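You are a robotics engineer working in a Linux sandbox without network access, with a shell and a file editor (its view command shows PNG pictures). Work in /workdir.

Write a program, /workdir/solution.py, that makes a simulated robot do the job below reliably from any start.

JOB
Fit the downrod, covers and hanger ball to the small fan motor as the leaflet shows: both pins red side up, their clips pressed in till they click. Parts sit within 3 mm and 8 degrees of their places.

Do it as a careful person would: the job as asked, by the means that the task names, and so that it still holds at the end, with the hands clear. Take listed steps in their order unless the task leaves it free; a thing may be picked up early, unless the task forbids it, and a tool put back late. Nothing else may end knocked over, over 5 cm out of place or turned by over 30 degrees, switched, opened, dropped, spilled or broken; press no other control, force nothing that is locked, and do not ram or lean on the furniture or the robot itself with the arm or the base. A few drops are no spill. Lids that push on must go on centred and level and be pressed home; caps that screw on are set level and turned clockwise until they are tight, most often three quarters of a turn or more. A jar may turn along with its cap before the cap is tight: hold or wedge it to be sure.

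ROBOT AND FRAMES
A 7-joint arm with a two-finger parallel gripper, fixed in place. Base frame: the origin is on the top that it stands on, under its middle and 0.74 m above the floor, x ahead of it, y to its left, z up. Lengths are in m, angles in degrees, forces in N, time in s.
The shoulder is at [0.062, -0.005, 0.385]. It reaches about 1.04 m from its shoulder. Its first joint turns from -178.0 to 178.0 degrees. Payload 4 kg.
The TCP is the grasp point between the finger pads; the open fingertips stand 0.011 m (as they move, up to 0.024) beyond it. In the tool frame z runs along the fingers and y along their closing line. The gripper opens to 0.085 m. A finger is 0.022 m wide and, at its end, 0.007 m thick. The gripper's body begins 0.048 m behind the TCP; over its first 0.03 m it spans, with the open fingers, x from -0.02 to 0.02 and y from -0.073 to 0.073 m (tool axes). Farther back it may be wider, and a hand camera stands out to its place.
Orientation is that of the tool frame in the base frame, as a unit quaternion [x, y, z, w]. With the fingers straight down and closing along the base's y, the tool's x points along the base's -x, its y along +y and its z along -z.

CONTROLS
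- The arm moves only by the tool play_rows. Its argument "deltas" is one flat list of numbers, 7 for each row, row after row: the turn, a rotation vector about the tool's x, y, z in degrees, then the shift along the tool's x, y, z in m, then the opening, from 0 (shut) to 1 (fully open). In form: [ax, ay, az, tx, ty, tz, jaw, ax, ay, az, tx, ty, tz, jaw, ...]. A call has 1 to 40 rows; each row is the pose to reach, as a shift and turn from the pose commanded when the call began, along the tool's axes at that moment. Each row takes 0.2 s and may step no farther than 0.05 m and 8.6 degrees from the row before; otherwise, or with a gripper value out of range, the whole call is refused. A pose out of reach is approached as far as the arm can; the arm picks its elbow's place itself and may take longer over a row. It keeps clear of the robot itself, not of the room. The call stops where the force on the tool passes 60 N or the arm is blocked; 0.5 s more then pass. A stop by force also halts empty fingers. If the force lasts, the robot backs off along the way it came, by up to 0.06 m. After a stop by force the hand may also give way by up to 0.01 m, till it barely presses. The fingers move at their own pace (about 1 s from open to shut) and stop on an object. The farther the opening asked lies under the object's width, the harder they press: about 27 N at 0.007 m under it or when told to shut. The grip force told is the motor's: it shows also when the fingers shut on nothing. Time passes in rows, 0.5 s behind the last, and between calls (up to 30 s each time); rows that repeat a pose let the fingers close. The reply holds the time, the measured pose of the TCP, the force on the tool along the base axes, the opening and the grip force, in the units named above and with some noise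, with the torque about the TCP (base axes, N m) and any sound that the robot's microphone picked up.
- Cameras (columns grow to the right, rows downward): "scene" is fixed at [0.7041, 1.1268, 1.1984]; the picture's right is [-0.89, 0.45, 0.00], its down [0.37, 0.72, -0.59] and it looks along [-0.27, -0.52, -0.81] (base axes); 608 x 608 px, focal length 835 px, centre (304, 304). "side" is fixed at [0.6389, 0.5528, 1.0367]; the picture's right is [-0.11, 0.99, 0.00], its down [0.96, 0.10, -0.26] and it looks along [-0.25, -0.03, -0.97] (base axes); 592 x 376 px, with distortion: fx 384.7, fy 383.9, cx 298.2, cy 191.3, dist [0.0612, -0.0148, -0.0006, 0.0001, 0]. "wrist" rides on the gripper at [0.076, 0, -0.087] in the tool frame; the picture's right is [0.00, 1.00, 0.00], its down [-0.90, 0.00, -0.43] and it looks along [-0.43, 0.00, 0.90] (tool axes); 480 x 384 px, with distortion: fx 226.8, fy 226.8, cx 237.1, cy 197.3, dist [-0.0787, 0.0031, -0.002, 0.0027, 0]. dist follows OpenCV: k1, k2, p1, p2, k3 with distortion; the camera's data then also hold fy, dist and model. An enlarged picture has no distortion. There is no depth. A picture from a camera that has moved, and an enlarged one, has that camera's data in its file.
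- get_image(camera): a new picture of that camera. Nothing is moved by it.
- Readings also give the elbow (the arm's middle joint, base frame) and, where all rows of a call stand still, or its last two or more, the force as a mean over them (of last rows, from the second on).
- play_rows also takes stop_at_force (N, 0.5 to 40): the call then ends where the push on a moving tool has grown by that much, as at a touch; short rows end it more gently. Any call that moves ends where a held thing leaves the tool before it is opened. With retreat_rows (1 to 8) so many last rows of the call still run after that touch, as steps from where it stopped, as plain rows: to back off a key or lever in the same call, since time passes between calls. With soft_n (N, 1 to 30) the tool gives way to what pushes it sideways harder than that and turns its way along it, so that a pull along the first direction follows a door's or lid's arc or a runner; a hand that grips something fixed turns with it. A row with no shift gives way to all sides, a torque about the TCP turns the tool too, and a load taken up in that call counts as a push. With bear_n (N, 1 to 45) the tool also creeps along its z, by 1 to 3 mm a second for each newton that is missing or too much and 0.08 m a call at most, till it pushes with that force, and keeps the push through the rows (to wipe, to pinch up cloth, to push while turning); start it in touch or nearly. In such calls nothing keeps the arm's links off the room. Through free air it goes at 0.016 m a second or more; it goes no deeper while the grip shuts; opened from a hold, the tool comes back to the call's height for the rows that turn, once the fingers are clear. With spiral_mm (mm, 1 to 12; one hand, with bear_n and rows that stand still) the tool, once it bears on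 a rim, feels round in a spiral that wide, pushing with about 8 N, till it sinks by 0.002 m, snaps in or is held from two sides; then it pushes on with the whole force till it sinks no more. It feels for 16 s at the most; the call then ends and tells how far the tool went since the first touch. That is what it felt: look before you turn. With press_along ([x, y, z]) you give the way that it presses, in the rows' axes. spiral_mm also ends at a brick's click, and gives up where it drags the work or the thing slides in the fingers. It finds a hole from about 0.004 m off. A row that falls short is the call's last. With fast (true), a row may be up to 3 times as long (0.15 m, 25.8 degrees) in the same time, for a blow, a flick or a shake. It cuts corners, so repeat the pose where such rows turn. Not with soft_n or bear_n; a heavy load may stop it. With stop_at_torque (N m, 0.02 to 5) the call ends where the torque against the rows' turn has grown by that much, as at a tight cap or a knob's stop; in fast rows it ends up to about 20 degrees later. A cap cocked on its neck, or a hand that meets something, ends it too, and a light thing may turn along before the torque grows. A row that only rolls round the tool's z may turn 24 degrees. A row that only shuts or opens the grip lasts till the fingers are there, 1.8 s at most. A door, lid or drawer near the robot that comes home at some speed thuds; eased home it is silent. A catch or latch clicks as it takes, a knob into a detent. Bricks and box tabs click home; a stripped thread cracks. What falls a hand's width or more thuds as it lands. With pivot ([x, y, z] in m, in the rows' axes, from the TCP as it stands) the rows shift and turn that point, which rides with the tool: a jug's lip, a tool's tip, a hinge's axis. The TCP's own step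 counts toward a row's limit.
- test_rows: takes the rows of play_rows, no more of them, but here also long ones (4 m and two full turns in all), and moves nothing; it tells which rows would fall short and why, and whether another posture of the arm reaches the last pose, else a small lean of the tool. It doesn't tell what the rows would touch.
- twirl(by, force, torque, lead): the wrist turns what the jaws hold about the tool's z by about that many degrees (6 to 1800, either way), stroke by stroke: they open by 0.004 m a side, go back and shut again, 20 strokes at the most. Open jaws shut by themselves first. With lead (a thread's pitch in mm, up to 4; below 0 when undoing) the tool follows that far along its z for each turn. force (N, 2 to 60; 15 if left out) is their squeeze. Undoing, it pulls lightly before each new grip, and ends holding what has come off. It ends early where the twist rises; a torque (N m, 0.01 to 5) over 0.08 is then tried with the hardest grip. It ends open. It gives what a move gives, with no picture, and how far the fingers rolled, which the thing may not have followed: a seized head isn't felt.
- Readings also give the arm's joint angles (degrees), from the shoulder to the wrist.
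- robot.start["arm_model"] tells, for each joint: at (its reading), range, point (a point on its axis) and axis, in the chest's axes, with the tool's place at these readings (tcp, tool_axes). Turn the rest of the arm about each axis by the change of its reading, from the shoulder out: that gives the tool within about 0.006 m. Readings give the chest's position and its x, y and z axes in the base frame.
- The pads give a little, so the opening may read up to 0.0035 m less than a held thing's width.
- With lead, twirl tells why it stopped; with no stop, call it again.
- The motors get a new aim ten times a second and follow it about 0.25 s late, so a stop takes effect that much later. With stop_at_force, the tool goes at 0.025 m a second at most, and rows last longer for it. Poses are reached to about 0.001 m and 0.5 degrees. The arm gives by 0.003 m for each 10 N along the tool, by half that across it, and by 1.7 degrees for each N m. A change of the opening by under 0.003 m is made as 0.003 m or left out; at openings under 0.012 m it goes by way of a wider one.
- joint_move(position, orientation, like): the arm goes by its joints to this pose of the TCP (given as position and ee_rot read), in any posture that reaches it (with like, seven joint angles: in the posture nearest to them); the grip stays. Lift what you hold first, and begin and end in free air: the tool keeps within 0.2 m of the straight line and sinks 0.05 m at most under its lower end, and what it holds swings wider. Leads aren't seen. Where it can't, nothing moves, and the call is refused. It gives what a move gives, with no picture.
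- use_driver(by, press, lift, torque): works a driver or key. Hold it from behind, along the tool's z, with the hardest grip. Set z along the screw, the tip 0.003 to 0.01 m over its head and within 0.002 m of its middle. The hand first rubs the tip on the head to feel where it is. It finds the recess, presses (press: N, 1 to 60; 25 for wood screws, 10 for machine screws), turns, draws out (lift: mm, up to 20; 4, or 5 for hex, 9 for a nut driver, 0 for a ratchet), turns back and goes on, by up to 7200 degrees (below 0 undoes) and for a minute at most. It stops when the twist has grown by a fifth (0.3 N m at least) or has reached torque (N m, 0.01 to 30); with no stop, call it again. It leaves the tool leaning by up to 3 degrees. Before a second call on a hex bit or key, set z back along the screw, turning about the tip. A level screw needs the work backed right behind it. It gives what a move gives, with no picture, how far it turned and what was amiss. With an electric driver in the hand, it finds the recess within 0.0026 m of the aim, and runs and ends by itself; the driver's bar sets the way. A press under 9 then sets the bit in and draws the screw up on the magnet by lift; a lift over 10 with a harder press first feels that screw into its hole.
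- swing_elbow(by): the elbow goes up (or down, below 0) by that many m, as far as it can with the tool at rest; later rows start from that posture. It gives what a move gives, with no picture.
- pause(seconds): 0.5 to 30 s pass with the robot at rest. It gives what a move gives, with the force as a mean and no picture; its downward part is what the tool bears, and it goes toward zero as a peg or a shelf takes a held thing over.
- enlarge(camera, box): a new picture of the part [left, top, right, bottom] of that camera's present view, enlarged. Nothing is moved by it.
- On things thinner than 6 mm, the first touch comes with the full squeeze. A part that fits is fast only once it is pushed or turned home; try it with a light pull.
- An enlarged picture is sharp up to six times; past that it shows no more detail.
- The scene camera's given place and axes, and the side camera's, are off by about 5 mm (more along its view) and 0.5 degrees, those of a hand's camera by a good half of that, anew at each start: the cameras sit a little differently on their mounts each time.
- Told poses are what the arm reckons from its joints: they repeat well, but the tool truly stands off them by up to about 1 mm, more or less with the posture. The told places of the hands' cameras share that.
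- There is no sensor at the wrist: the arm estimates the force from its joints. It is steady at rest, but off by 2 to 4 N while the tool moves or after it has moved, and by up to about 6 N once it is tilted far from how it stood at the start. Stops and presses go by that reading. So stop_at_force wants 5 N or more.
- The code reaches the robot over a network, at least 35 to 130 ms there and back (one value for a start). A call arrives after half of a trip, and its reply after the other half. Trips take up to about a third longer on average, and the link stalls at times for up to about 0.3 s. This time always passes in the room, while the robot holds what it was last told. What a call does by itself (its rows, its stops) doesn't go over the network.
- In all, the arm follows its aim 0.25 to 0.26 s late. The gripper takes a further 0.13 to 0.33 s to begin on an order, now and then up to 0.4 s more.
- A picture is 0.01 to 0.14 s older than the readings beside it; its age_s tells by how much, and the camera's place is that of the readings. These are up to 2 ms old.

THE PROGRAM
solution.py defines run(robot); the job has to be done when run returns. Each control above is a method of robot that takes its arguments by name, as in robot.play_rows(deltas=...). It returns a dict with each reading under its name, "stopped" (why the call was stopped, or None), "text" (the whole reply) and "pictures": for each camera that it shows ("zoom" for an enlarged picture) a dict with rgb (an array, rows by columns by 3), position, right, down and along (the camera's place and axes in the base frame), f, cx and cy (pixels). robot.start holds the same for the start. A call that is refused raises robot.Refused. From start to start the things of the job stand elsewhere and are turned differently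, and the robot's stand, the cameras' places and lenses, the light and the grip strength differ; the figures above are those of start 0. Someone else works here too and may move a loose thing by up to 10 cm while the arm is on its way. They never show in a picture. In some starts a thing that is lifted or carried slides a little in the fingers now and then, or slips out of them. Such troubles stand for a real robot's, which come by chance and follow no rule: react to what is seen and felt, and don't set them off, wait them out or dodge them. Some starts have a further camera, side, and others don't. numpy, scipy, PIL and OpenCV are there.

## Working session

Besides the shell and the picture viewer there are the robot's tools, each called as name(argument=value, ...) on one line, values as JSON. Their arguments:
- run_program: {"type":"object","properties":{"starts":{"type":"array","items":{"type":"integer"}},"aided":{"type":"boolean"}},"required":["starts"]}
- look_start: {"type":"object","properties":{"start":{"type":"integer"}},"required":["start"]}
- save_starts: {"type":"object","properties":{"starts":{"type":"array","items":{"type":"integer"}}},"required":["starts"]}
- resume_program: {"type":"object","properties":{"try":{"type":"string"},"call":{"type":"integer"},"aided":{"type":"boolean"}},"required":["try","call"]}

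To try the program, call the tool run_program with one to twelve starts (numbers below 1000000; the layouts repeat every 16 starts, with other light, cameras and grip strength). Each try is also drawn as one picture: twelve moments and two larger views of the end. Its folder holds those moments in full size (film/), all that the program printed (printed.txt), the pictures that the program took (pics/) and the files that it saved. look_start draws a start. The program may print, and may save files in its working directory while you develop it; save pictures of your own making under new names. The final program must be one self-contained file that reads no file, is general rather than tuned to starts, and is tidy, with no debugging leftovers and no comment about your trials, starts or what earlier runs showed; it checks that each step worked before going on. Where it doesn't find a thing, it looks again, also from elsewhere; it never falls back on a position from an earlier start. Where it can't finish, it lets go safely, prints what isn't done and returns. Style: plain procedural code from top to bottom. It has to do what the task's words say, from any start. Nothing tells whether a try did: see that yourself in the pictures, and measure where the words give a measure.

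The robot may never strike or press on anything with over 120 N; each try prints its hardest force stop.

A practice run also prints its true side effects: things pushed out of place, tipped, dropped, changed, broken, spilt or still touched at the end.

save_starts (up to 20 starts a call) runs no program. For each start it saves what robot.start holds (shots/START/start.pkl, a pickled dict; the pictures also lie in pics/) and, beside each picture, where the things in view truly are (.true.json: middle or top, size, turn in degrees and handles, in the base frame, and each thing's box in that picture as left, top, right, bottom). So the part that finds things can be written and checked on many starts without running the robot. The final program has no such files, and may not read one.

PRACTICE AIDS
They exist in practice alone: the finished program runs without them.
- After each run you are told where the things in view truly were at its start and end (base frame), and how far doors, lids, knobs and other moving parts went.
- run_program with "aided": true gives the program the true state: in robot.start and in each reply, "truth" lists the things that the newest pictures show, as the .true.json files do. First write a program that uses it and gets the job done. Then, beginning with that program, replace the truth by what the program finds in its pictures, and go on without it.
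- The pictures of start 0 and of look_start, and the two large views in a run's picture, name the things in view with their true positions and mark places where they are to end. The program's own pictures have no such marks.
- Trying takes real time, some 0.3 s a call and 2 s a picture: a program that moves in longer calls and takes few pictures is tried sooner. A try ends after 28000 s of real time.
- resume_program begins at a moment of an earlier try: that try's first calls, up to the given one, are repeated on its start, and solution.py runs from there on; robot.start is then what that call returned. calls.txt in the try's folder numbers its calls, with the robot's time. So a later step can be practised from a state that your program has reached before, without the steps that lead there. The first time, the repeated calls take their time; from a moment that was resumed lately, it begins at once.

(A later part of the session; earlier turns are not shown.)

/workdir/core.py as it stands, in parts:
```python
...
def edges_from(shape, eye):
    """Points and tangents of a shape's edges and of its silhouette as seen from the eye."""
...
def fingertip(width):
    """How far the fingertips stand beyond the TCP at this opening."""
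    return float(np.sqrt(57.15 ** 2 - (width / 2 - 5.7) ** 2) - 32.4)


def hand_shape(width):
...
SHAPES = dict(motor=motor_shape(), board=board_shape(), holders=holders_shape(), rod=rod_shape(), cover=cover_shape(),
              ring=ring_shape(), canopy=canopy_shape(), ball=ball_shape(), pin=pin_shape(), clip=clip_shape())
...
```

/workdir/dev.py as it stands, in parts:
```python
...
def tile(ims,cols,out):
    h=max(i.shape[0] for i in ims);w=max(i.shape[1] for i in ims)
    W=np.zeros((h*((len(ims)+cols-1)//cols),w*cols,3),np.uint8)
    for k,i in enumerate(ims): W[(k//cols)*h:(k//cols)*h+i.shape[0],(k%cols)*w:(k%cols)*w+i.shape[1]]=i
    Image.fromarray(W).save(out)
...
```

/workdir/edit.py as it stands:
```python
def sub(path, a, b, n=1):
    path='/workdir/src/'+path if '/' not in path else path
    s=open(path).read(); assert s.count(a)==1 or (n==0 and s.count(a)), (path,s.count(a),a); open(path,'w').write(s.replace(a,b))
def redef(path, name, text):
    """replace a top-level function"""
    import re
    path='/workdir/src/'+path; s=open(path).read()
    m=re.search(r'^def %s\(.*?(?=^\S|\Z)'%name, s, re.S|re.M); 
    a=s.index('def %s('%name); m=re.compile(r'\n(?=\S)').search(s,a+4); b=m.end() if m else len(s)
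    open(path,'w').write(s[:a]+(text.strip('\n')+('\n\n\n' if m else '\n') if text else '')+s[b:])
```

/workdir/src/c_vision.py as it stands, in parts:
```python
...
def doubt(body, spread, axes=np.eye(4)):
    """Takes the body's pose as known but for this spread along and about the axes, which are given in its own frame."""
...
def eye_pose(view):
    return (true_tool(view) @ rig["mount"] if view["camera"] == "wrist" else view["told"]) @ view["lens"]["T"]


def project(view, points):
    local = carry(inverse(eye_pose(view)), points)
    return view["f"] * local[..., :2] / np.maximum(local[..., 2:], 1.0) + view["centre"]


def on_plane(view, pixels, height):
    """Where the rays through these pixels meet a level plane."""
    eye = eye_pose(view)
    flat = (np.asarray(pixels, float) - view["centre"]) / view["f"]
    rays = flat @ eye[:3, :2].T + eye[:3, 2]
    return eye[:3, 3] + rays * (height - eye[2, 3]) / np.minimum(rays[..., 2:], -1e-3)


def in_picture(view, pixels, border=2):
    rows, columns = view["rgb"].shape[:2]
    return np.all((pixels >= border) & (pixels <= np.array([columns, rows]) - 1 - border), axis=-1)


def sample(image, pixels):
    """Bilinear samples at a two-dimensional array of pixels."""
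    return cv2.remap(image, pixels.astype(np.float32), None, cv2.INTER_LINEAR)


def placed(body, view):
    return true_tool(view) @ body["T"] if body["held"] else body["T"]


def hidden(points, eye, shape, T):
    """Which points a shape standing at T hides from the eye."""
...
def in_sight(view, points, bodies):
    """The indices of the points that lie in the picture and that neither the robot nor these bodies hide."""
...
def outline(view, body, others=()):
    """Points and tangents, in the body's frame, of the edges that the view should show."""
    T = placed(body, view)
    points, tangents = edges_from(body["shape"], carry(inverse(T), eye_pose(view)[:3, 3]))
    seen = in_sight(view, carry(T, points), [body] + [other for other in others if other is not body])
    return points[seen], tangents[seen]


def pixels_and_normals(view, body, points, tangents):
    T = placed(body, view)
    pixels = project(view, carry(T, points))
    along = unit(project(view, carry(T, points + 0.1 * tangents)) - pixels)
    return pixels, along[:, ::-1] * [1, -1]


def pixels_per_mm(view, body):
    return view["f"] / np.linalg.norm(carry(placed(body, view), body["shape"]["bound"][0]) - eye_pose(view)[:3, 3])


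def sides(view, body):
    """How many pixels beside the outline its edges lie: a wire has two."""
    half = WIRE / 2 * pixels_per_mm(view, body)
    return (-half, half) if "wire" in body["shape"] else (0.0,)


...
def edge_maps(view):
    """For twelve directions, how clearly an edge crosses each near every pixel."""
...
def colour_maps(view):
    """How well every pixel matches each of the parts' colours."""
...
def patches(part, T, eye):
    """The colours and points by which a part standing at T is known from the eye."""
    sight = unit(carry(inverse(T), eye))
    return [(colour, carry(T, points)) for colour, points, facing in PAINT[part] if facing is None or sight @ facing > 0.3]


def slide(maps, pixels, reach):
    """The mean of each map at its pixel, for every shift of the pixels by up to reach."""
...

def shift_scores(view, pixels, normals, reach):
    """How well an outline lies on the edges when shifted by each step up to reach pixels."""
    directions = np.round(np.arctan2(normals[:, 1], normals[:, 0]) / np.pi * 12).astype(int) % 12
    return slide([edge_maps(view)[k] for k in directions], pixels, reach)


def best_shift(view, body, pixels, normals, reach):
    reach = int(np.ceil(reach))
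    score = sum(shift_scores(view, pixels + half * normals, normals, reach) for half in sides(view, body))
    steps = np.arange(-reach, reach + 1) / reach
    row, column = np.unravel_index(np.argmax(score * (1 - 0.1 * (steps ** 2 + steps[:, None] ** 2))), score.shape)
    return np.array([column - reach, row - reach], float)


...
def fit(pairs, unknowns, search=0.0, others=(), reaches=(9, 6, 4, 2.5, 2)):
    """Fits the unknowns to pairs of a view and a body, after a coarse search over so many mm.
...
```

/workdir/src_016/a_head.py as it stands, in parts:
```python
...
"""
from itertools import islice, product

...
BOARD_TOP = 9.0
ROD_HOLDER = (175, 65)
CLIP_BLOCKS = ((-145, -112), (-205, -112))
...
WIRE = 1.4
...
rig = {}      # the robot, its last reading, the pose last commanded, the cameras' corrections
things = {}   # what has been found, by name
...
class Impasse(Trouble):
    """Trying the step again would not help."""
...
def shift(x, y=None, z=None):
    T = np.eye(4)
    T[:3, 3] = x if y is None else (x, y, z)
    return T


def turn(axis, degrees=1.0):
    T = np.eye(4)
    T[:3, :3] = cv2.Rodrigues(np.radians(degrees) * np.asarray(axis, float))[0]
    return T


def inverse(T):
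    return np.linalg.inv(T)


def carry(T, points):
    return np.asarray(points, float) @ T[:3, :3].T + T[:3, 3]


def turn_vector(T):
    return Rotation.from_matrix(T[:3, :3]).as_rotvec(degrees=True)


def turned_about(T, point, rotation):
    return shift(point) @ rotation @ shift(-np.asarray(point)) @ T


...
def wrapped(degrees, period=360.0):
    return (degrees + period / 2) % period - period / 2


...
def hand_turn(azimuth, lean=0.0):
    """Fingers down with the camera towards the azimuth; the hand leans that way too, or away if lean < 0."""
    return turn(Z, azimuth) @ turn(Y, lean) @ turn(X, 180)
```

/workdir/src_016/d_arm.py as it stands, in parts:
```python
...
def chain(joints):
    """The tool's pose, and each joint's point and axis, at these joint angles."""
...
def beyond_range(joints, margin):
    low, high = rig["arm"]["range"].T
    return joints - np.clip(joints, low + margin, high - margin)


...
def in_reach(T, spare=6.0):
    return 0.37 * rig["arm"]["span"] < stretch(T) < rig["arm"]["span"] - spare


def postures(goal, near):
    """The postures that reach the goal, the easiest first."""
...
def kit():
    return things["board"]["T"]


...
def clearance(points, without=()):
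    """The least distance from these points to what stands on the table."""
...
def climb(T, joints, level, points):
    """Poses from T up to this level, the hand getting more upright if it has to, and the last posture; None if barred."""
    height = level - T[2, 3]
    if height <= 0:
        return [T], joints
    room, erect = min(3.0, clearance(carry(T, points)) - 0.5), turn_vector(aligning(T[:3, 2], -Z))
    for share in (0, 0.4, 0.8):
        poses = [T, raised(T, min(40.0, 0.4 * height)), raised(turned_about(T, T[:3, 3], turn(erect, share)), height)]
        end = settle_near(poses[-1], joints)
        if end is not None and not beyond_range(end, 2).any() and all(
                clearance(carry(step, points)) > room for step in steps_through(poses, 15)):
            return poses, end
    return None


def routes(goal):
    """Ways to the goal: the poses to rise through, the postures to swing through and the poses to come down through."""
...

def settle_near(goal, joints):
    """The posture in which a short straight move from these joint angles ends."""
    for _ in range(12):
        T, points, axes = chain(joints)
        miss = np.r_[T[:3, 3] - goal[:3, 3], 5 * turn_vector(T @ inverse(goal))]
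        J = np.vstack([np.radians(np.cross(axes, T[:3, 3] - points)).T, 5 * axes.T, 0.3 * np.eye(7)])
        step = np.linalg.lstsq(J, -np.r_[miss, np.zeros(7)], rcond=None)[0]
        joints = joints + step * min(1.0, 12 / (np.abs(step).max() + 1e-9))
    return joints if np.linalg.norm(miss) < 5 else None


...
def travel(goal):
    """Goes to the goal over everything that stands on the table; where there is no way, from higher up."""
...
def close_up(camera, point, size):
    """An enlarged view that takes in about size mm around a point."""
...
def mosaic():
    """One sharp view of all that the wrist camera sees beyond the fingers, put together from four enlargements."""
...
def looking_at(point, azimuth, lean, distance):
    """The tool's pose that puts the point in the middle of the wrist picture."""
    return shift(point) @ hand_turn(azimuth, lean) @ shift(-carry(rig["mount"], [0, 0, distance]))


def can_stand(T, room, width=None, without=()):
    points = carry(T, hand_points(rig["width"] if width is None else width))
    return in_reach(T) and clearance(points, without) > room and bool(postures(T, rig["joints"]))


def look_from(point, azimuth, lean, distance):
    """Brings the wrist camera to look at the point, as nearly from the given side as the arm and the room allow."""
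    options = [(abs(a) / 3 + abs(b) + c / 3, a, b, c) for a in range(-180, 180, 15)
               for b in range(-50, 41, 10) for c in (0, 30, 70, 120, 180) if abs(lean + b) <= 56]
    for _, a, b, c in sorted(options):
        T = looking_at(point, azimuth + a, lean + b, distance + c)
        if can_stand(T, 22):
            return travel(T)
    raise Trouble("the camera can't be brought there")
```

```bash
cd /workdir; cat > /tmp/e1.py <<'E'
import sys; sys.path.insert(0,'/workdir')
from edit import *
redef('d_arm.py','settle_near','''def settle_near(goal, joints):
    """The posture in which a short straight move from these joint angles ends."""
    for _ in range(14):
        T, points, axes = chain(joints)
        miss, over = np.r_[T[:3, 3] - goal[:3, 3], 5 * turn_vector(T @ inverse(goal))], beyond_range(joints, 4)
        J = np.vstack([np.radians(np.cross(axes, T[:3, 3] - points)).T, 5 * axes.T, np.diag(over != 0), 0.3 * np.eye(7)])
        step = np.linalg.lstsq(J, -np.r_[miss, over, np.zeros(7)], rcond=None)[0]
        joints = joints + step * min(1.0, 12 / (np.abs(step).max() + 1e-9))
    return joints if np.linalg.norm(miss) < 5 else None
''')
sub('d_arm.py','''        if can_stand(T, 22):
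            return travel(T)
''','''        if can_stand(T, 22) and any(routes(T)):
            return travel(T)
''')
sub('d_arm.py','''    for _, a, b, c in sorted(options):
        T = looking_at(point, azimuth + a, lean + b, distance + c)
        if can_stand(T, 22) and any(routes(T)):
            return travel(T)
''','''    poses = (looking_at(point, azimuth + a, lean + b, distance + c) for _, a, b, c in sorted(options))
    for T in islice((T for T in poses if can_stand(T, 22)), 0, 60, 20):
        with suppress(Trouble):
            return travel(T)
''')
sub('a_head.py','from itertools','from contextlib import suppress\nfrom itertools')
redef('c_vision.py','shift_scores','''def shift_scores(view, body, pixels, normals, reach):
    """How well an outline lies on the edges when shifted by each step up to reach pixels."""
    maps = [edge_maps(view)[k] for k in np.round(np.arctan2(normals[:, 1], normals[:, 0]) / np.pi * 12).astype(int) % 12]
    return np.mean([slide(maps, pixels + half * normals, reach) for half in sides(view, body)], axis=0)
''')
sub('c_vision.py','''    score = sum(shift_scores(view, pixels + half * normals, normals, reach) for half in sides(view, body))
''','''    score = shift_scores(view, body, pixels, normals, reach)
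''')
E
python3 /tmp/e1.py
cat > src/e_plan.py <<'E'
# ---------------------------------------------------------------- choosing grips

# How a part may rest on a level top, as turns about its y: first as it is needed, then ever farther from that.
TILTS = dict(rod=(0, 90), pin=(-6.6, 90), clip=(0, 90, -90), cover=(0, 96.5), ring=(0,), canopy=(0, 51, 180), ball=(0, 103, 180))


def kind(name):
    return name.split()[-1]


def grounded(part, T):
    """The part turned as T turns it, with its middle over the origin and its lowest point level with that."""
    middle = carry(T, SHAPES[part]["bound"][0])
    return shift(-middle[0], -middle[1], -carry(T, SHAPES[part]["skin"])[:, 2].min()) @ T


def rests(part):
    return [grounded(part, turn(Y, tilt)) for tilt in TILTS[part]]


def grip(rotation, point, across, depth, width, opening, cost=0.0, askew=False):
    """A way to hold a part: the point, in the part's frame, lies so far across the pads and so deep between them.

    A grip that is askew only serves to bring the part to a better place."""
    pinch = np.array([across, 0, fingertip(width) - depth])
    return dict(T=shift(point) @ rotation @ shift(-pinch), pinch=pinch, width=width, opening=opening, cost=cost, askew=askew)


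def present_grip(name):
    """The grip in which the held part is seen to be."""
    return dict(things[name]["way"], T=inverse(things[name]["T"]), slack=1.0)


def pin_grips():
    """By two faces of the head, the pads ending flush with it; or by the shank, from the side of the tip."""
    ways = []
    for roll, side in product((0, 90, 180, 270), (1, -1)):
        for lean, depth, skew in product((-45, -35, -25, -12, 0, 10, 18, 25, 35, 50), (3, 1.5, 0, -1.5), (0, -18, 18, -32, 32)):
            flush = 11 - (5 - depth * np.sin(np.radians(lean))) / np.cos(np.radians(lean))
            ways.append(grip(turn(X, roll) @ hand_turn(90 - 90 * side + skew, side * lean), (5.5, 0, 0), -side * flush * (lean >= 0),
                             depth, (14 if roll % 180 else 12) + abs(skew) / 11, 24 + abs(skew) / 8,
                             abs(lean) / 4 - 4 * depth + 3 * abs(skew), skew != 0))
        for lean, low in product((-35, -45, -55), (-2.5, -1.5)):
            ways.append(grip(turn(X, roll) @ hand_turn(90 - 90 * side, side * lean), carry(turn(X, roll), (-21, 0, low)),
                             -11 * side, 0, 6, 20, 60 + low))
    return ways


def clip_grips():
    """By the faces of the loop, with a corner of the pads, from the side to which it bulges."""
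    ways = []
    for side, lean, y, z in product((1, -1), (0, 12, 25, 32, 40), (-6, -2, 1, 2.5, 3.5, 4.5, 5.5), (27, 29, 31, 32.5, 34)):
        way = grip(hand_turn(90 * side, side * lean), (0, y, z), -11 * side, 0, WIRE, 13)
        across, _, along = carry(inverse(way["T"]), SHAPES["clip"]["lines"][:, :3]).T
        ways.append(dict(way, cost=40 - np.sum((np.abs(across) < 11) & (along < fingertip(WIRE)))))
    return ways


def grips(part):
    """The ways to hold a part, the best first."""
    around, steep = range(0, 360, 15), (-55, -45, -35, 35, 45)
    if part == "rod":
        ways = [grip(hand_turn(a, lean), (0, 0, 136), 0, 12, 21.3, 40, abs(lean) + abs(wrapped(a, 180)) / 3)
                for a in around for lean in (0, -12, -24)]
        ways += [grip(turn(Y, end) @ hand_turn(a, lean), carry(turn(Y, end), (0, 0, 52)) + 76 * Z, 0, 2.5, 21.3, 40, 90)
                 for a in around for lean in steep for end in (0, 180)]
    elif part == "ball":
        ways = [grip(hand_turn(a, lean), (0, 0, 41), 0, 11, 32, 50, abs(lean)) for a in around for lean in (0, -12, -24)]
        ways += [grip(hand_turn(a, lean), (0, 0, 39), 0, 6, 32, 50, 40 + abs(lean)) for a in around for lean in steep]
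        ways += [grip(hand_turn(a, lean), (0, 0, 17), 0, 4, 45.5, 64, 200, True) for a in around for lean in (-135, -145, 135, 145)]
    elif part == "cover":
        ways = [grip(hand_turn(a, lean), (0, 0, 74.5), -4, 8, 36, 56, abs(lean + 42)) for a in around for lean in (-42, -50)]
    elif part == "ring":
        ways = [grip(hand_turn(a, lean), (0, 0, 2), -10.5, 0.5, 58, 76, abs(lean + 44)) for a in around for lean in (-44, -52)]
    elif part == "canopy":
        ways = [grip(turn(Z, a) @ turn(Y, 16) @ hand_turn(side, lean), carry(turn(Z, a), (56.5, 0, 45)), 0, 7, 3.8, 20, abs(lean))
                for a in around for side in (90, 270) for lean in (0, -15)]
    elif part == "clip":
        ways = clip_grips()
    else:
        ways = pin_grips()
    return sorted(ways, key=lambda way: way["cost"])


def hand_room(T, width, without):
    return clearance(carry(T, hand_shape(width)["skin"]), without)


def points_down(T):
    return T[2, 2] < -0.45


def awkwardness(T):
    found = postures(T, rig["joints"])
    return min((abs(q[2]) + 0.15 * abs(q[4]) + 0.15 * abs(q[6]) + 2 * max(0, 25 - q[3]) + np.abs(beyond_range(q, 15)).sum()
                for q in found), default=np.inf)


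def cost_of_taking(name, way, T, margin=0.0):
    """How awkward it is for the open hand to come down on the part at T; infinite if it can't."""
    clear = (points_down(T) and in_reach(T, 6 + 3 * margin) and in_reach(shift(0, 0, 45) @ T, 6 + 3 * margin)
             and min(hand_room(T, w, [name]) for w in (way["width"], way["opening"])) > 1.0 + margin
             and hand_room(T, way["opening"], [name, "board"]) > 2.5 + margin
             and all(hand_room(shift(0, 0, h) @ T, way["opening"], [name]) > 4 + margin for h in (15, 30, 50, 80, 120, 170)))
    return way["cost"] + max(awkwardness(T), awkwardness(shift(0, 0, 45) @ T)) if clear else np.inf


def cheapest(options, cost, tries):
    """The first few options whose cost is finite, as pairs of cost and option, the cheapest first."""
    rated = ((c, option) for option in options if np.isfinite(c := cost(option)))
    return sorted(islice(rated, tries), key=lambda pair: pair[0])


def cost_of_fitting(name, way, goal, known):
    """How awkward it is to bring the part through the goal's poses with this grip; infinite if it can't be done."""
    extra, poses = goal
    tools, slack = [pose @ way["T"] for pose in poses], way.get("slack", 0.0)
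    key = tuple(np.round(tools[0].ravel(), 2))
    if key not in known:
        clear = not way["askew"] and all(points_down(T) and in_reach(T, 6 - 3 * slack) for T in tools)
        clear = clear and all(hand_room(T, way["width"], [name]) > 0.6 - slack for T in tools)
        clear = clear and hand_room(tools[0], way["width"] + 3.5, [name]) > -0.7 - slack
        known[key] = max(awkwardness(T) for T in tools) if clear else np.inf
    return extra + known[key]


def is_vacant(name, T):
    """Whether nothing else is known to be where this part would be."""
    return clearance(carry(T, SHAPES[kind(name)]["bound"][0])[None], [name, "board", "table", "holders"]) > 2


def holder_poses(name):
    """The poses that the part would have in the kit's holders for it, as far as these are empty."""
    poses = dict(rod=[shift(*ROD_HOLDER, BOARD_TOP) @ turn(Z, 25)], clip=[shift(x, y - 2.4, 13.7) for x, y in CLIP_BLOCKS])
    return [kit() @ T for T in poses.get(kind(name), []) if is_vacant(name, kit() @ T)]


def free_spots(name):
    """Open places on the board, in easy reach, the roomiest first."""
    spots = []
    for x, y in product(range(-320, 321, 20), range(-140, 81, 20)):
        spot = carry(kit(), [x, y, BOARD_TOP])
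        room = clearance(spot[None] + [0, 0, 12], [name, "board", "table"])
        far = np.linalg.norm((spot - rig["arm"]["points"][0])[:2]) / rig["arm"]["span"]
        if room > things[name]["shape"]["bound"][1] + 8:
            way_there = np.linalg.norm(spot - pose_of(name)[:3, 3])
            spots.append((min(room, 90) - 300 * max(0, abs(far - 0.72) - 0.1) - 0.05 * way_there, spot))
    apart_spots = []
    for _, spot in sorted(spots, key=lambda pair: -pair[0]):
        if all(np.linalg.norm(spot - other) > 55 for other in apart_spots):
            apart_spots.append(spot)
    return apart_spots


def places(name, rest):
    """For each spot, the poses in which the part may be laid down so. An upright rod or clip goes into its holder."""
    if kind(name) == "clip" and rest[2, 2] > 0.999:
        return [[T, turned_about(T, carry(T, [0, 2.4, 0]), turn(Z, 180))] for T in holder_poses(name)]
    spots = [T[:3, 3] for T in holder_poses(name) if rest[2, 2] > 0.999] + free_spots(name)[:8]
    return [[shift(spot) @ turn(Z, yaw) @ rest for yaw in range(0, 360, 20)] for spot in spots]


def clears_floor(part, rest, way):
    T = rest @ way["T"]
    return points_down(T) and (part == "clip" or carry(T, hand_shape(way["width"])["skin"])[:, 2].min() > 1.0)


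def plan_taking(name, goals, relay=True):
    """A grip and the goal that it leads to; or, failing that, a grip and a place to lay the part down first.

    A goal is a cost and a list of poses. A held part keeps its grip. Returns None if there is no plan."""
    part, pose, ways, known = kind(name), pose_of(name), grips(kind(name)), {}

    def best_goal(way):
        if "goal" not in way:
            way["goal"] = min(((cost_of_fitting(name, way, goal, known), goal[1]) for goal in goals), key=lambda pair: pair[0])
        return way["goal"]

    def taking(at, rest, tries):
        """The grips that can take the part at a pose and then fit it or, given a rest, lay it down so."""
        in_hand = at is pose and things[name]["held"]

        def cost(way):
            if not points_down(at @ way["T"]) or rest is not None and not clears_floor(part, rest, way):
                return np.inf
            onward = best_goal(way)[0] if rest is None else 0.0
            return onward if in_hand or np.isinf(onward) else onward + cost_of_taking(name, way, at @ way["T"])
        return cheapest([present_grip(name)] if in_hand else ways, cost, tries)

    for _, way in taking(pose, None, 24):
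        return way, best_goal(way)[1], None
    if not relay or not any(np.isfinite(best_goal(way)[0]) for way in ways):
        return None
    lying = rests(part)[:1 if part in ("rod", "clip") else 2]
    for rest, next_rest in zip(lying + [grounded(part, pose)], [None] + lying):
        firsts = taking(pose, rest, 40)
        for poses in places(name, rest) if firsts else []:
            plans = []
            for place in poses:
                for cost, (first, way) in cheapest(firsts, lambda f: cost_of_taking(name, f[1], place @ f[1]["T"]), 1):
                    plans += [(first + cost + onward, way, place) for onward, _ in taking(place, next_rest, 1)]
            if plans:
                _, way, place = min(plans, key=lambda plan: plan[0])
                return way, None, place
    return None


E
cat > src/g_find.py <<'E'
# ---------------------------------------------------------------- measuring parts

SEEN = 0.55   # the agreement from which a part counts as seen


def tool_now():
    return rig["tool"] @ rig["drift"]


def pose_of(name):
    return tool_now() @ things[name]["T"] if things[name]["held"] else things[name]["T"]


def middle_of(name):
    return carry(pose_of(name), things[name]["shape"]["bound"][0])


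def bystanders(but=None):
    """What may stand between a camera and a part."""
    return [thing for name, thing in things.items() if name != but and not thing.get("lost")]


def share_in_sight(view, name):
    return len(outline(view, things[name], bystanders())[0]) / len(things[name]["shape"]["lines"])


def both_cameras(point, size):
    wrist, scene = close_up("wrist", point, size), close_up("scene", point, size)
    scene["drift"] = wrist["drift"]
    return [wrist, scene]


def frame_size(shape):
    return 2.3 * shape["bound"][1] + 20


def doubt_resting(body, spread):
    """Doubts a pose along and about the base's axes through the middle of the part."""
    return doubt(body, spread, inverse(body["T"]) @ shift(carry(body["T"], body["shape"]["bound"][0])))


def agreement(found):
    """The share of an outline that lies on edges, over several views, each counted by how much of it it shows.

    A view that agrees counts for more than one that doesn't, since something unknown may stand in that one's way."""
    weights = np.minimum(found[:, 1], 0.3) * (0.3 + found[:, 0])
    return float(found[:, 0] @ weights / max(weights.sum(), 0.15))


def best_fit(views, bodies, free, others, searches):
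    """Fits the free bodies, the drift and the scene camera, with ever wider searches while a body sits badly.

    Changes nothing; returns the first body's agreement, and each unknown with its fitted pose."""
    unknowns = [*free, views[0]["drift"], views[1]["lens"]]
    start, best = [u["T"] for u in unknowns], None
    for search in searches:
        found = fit([(view, body) for body in bodies for view in views], unknowns, search, others)
        quality = [agreement(rows) for rows in found.reshape(len(bodies), len(views), 2)]
        if best is None or sum(quality) > sum(best[0]) + 0.03:
            best = quality, [(u, u["T"]) for u in unknowns]
        for u, T in zip(unknowns, start):
            u["T"] = T
        if min(best[0]) > 0.75:
            break
    return best[0][0], best[1]


def observe(views, free, fixed=()):
    """Refits the free things to the views, and the arm's drift by the fixed ones.

    Returns the agreement of the first of the free things; if that one is not seen, nothing is changed."""
    bodies = [things[name] for name in (*free, *fixed)]
    quality, fitted = best_fit(views, bodies, bodies[:len(free)], bystanders(), (0, 4, 12))
    if quality > SEEN:
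        for unknown, T in fitted:
            unknown["T"] = T
        rig["drift"] = views[0]["drift"]["T"]
    return quality


def match(view, part, body, points, tangents, reach):
    """Slides an outline and the part's colours over the picture by up to reach mm. Returns the best score and its shift."""
    steps = int(reach * pixels_per_mm(view, body))
    scores = shift_scores(view, body, *pixels_and_normals(view, body, points, tangents), steps)
    for colour, probes in patches(part, placed(body, view), eye_pose(view)[:3, 3]):
        scores *= 0.4 + 0.6 * slide([colour_maps(view)[colour]] * len(probes), project(view, probes), steps)
    _, score, _, jump = cv2.minMaxLoc(scores)
    return score, np.subtract(jump, steps)


def tint(views, part, body, others):
    """How well the colours at a part's place match its own, in the views that show them."""
    matches = {}
    for view in views:
        for colour, probes in patches(part, placed(body, view), eye_pose(view)[:3, 3]):
            probes = probes[in_sight(view, probes, others)]
            if len(probes):
                matches.setdefault(colour, []).append(sample(colour_maps(view)[colour], project(view, probes)[None]).mean())
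    return float(np.mean([np.mean(values) for values in matches.values()] or [1.0]))


def likeliest(views, name, guesses):
    """Fits the most promising of these guesses at a part. Returns the best one's agreement, its tint and itself."""
    part, others, rated = kind(name), bystanders(name), []

    def promise(body):
        outlines = [(view, *outline(view, body, others)) for view in views]
        return sum(match(view, part, body, points[::2], tangents[::2], 4)[0] for view, points, tangents in outlines if len(points) > 24)

    for body in sorted(guesses, key=promise, reverse=True)[:5]:
        quality, fitted = best_fit(views, [body], [body], others, (0, 5))
        body["T"] = fitted[0][1]
        rated.append((quality, 0.4 + 0.6 * tint(views, part, body, others), body))
    return max(rated, key=lambda rating: rating[0] * rating[1])


# ---------------------------------------------------------------- finding the parts

def attitudes(part, fallen):
    """For each way that a part may rest, its poses turned about the vertical."""
    found = []
    for rest in rests(part)[:None if fallen else 1]:
        upright, large = abs(rest[2, 2]) > 0.999, SHAPES[part]["bound"][1] > 50
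        step = 360 if upright and part not in ("ball", "clip") else 5 if large else 12
        rolls = (0, 90, 180, 270) if part == "pin" and rest[2, 2] > 0.9 else (0,)
        found.append([turn(Z, yaw) @ rest @ turn(X, roll) for yaw in range(0, 180 if upright else 360, step) for roll in rolls])
    return found


def scan(view, part, spots, poses, reach):
    """Slides the part in each pose over the picture, up to reach mm from each spot. Returns pairs of score and pose."""
    shape, eye, found = SHAPES[part], eye_pose(view)[:3, 3], []
    for spot, pose in product(spots, poses):
        body = dict(T=shift(spot) @ pose, shape=shape, held=False)
        points, tangents = edges_from(shape, carry(inverse(body["T"]), eye))
        chosen = np.linspace(0, len(points) - 1, 130).astype(int)
        chosen = chosen[~hidden(carry(body["T"], points[chosen]), eye, shape, body["T"])]
        score, jump = match(view, part, body, points[chosen], tangents[chosen], reach)
        middle = carry(body["T"], shape["bound"][0])
        found.append((score, shift(on_plane(view, project(view, middle) + jump, middle[2]) - middle) @ body["T"]))
    return found


def best_first(found, least):
    return [T for score, T in sorted(found, key=lambda pair: -pair[0]) if score > least]


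def sweep(view, part, fallen):
    """Scans all of the board and the table round it that the view shows. Returns poses, the likeliest first."""
    found = []
    for poses in attitudes(part, fallen):
        pitch = np.clip(2600 / carry(poses[0], SHAPES[part]["skin"])[:, 2].max(), 25, 130)
        spots = carry(kit(), [(x + pitch / 2, y + pitch / 2, BOARD_TOP) for x in np.arange(-450, 450, pitch)
                              for y in np.arange(-225, 165, pitch)])
        found += scan(view, part, spots[in_picture(view, project(view, spots), -pitch / 3)], poses, 0.6 * pitch)
    return best_first(found, 0.25)


def floor_gap(T, shape):
    """How far a part at T is above the board and the table."""
    x, y, z = carry(inverse(kit()) @ T, shape["skin"]).T
    return np.min(z - BOARD_TOP * (SHAPES["board"]["distance"](np.c_[x, y, 0 * z + 1]) < 0))


def variants(part, T, eye):
    """Guesses at a part that is seen at about T: turned about its axis and, at the board's edge, tilted."""
    shape = SHAPES[part]
    middle = carry(T, shape["bound"][0])
    edge = np.abs(carry(inverse(kit()), middle)[:2] - SHAPES["board"]["bound"][0][:2]) - [360, 160]
    astride = abs(edge.max()) < shape["bound"][1]
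    if part == "pin":
        tilts = [turn(np.cross(Z, T[:3, 0]), tilt) for tilt in (0, -6, -12, 9, 17, 24)]
        spins = [turn(X, roll) for roll in (0, 90, 180, 270)]
    else:
        tilts = [turn(kit()[:3, 1 - np.argmax(edge)], tilt) for tilt in (0, 12, -12)]
        spins = [turn(Z, spin) for spin in (range(0, 180, 15) if part in ("rod", "ball") else (0,))]
    guesses = []
    for tilt, spin in product(tilts if astride else tilts[:1], spins):
        pose = turned_about(T @ spin, middle, tilt)
        for _ in range(2):
            pose = shift((middle - eye) * floor_gap(pose, shape) / (eye[2] - middle[2])) @ pose
        guesses.append(doubt_resting(dict(T=pose, shape=shape, held=False), [3, 3, 2, *[5 if astride else 2] * 2, 8]))
    return guesses


def recognise(name, T, fallen=None):
    """Looks closely for a part at T or, if told whether it may have fallen, in any pose there. Returns whether it is found."""
    part, shape = kind(name), SHAPES[kind(name)]
    middle = carry(T, shape["bound"][0])
    views = both_cameras(middle, frame_size(shape) + 15)
    guesses = [doubt_resting(dict(T=T, shape=shape, held=False), [3, 3, 2, 2, 2, 8])]
    if fallen is not None:
        poses = [pose for poses in attitudes(part, fallen) for pose in poses]
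        rough = best_first(scan(views[0], part, [[*middle[:2], BOARD_TOP]], poses, 14), 0.2)[:3]
        guesses = [guess for pose in rough for guess in variants(part, pose, eye_pose(views[0])[:3, 3])]
    if guesses:
        quality, colour, body = likeliest(views, name, guesses)
        if quality * colour > (0.78 if part == "clip" else SEEN) and is_vacant(name, body["T"]):
            things[name] = dict(body, quality=quality)
            return True
    return False


def look_for(name, view, poses, fallen):
    """Looks at the part's holder and then at the first few different places of these poses. Returns whether it is found."""
    if any(recognise(name, T) for T in holder_poses(name)):
        return True
    tried = []
    for T in poses():
        middle = carry(T, SHAPES[kind(name)]["bound"][0])
        new = len(tried) < 4 and all(np.linalg.norm(middle - other) > 20 for other in tried)
        if new and is_vacant(name, T) and len(in_sight(view, middle[None], bystanders(name))):
            tried.append(middle)
            if recognise(name, T, fallen):
                return True
    return False


def search(names, near=()):
    """Looks down on the table from one place after another, first over the given points, till the parts are found."""
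    missing, fallen = list(names), len(near) > 0
    lookouts = [carry(inverse(kit()), point)[:2] for point in near]
    for x, y in lookouts + [(230, -50), (-230, -50), (0, -130), (330, -150), (-330, -150), (150, 60), (-150, 60)]:
        with suppress(Trouble):
            over(x, y)
            view = mosaic()
            swept = cache(lambda part: sweep(view, part, fallen))
            missing = [name for name in missing if not look_for(name, view, lambda: swept(kind(name)), fallen)]
        if not missing:
            return
    raise Impasse("not found: " + ", ".join(missing))


E
sed -i 's/^from itertools import/from functools import cache\nfrom itertools import/' src/a_head.py; rm -f v/a.png; cat > t/hold.py <<'E'
from dev import *
ims=[]
for run,n,P,h in (('016_start113',63,(-145,-112,24),24),('016_start126',69,(-145,-112,24),24),('016_start113',68,(-145,-112,24),24),('016_start115',31,(175,65,33),24),('016_start115',32,(175,65,33),24)):
    v=view(run,n); K=v['things']['board'][0]; g=np.arange(-24,24,.15); x,y=np.meshgrid(g,-g)
    im=sample(v['rgb'],project(v,carry(K,np.dstack([x+P[0],y+P[1],0*x+P[2]]))))
    for k in range(-20,21,4):
        u=int((k+24)/.15); im[u,::4]=(0,255,255); im[::4,u]=(0,255,255)
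    ims.append(im)
tile(ims,5,'v/a.png')
E
cp src_016/*.py /tmp/ ; cat src/*.py > core.py; python3 -m t.hold && echo ok
```

```text
ok
```

View /workdir/v/a.png

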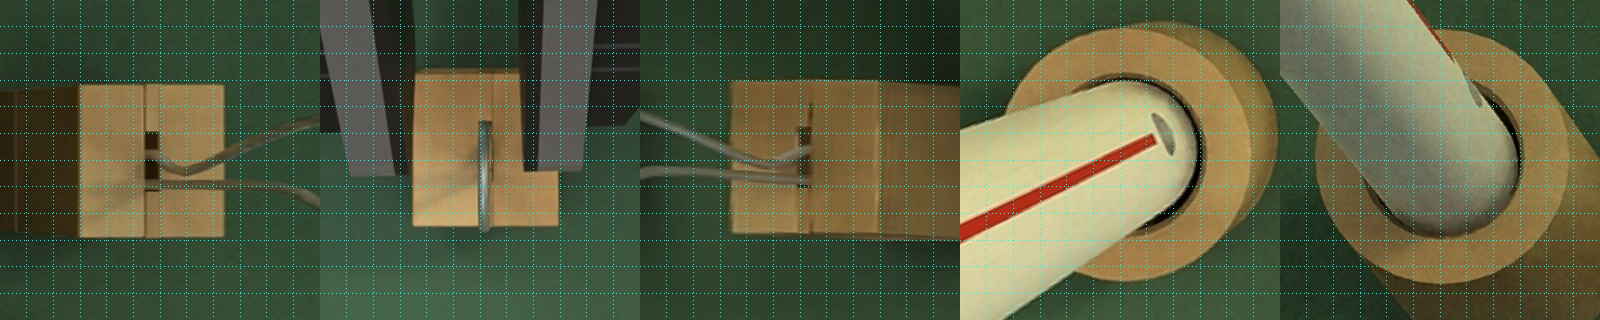

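```bash
cd /workdir && ls && wc -l src/*
```

```text
__pycache__
build.sh
core.py
dev.py
e1.py
edit.py
lg.py
lib0.py
mont.py
ov.py
pics
runs
shots
solution.py
src
src_015
src_016
src_v1
src_v2
start0
sv.py
t
tab.py
v
  104 src/a_head.py
  136 src/b_shapes.py
   86 src/b_shapes2.py
  282 src/c_vision.py
  391 src/d_arm.py
  207 src/e_plan.py
   93 src/f_kit.py
  233 src/g_find.py
  424 src/h_fit.py
 1956 total
```

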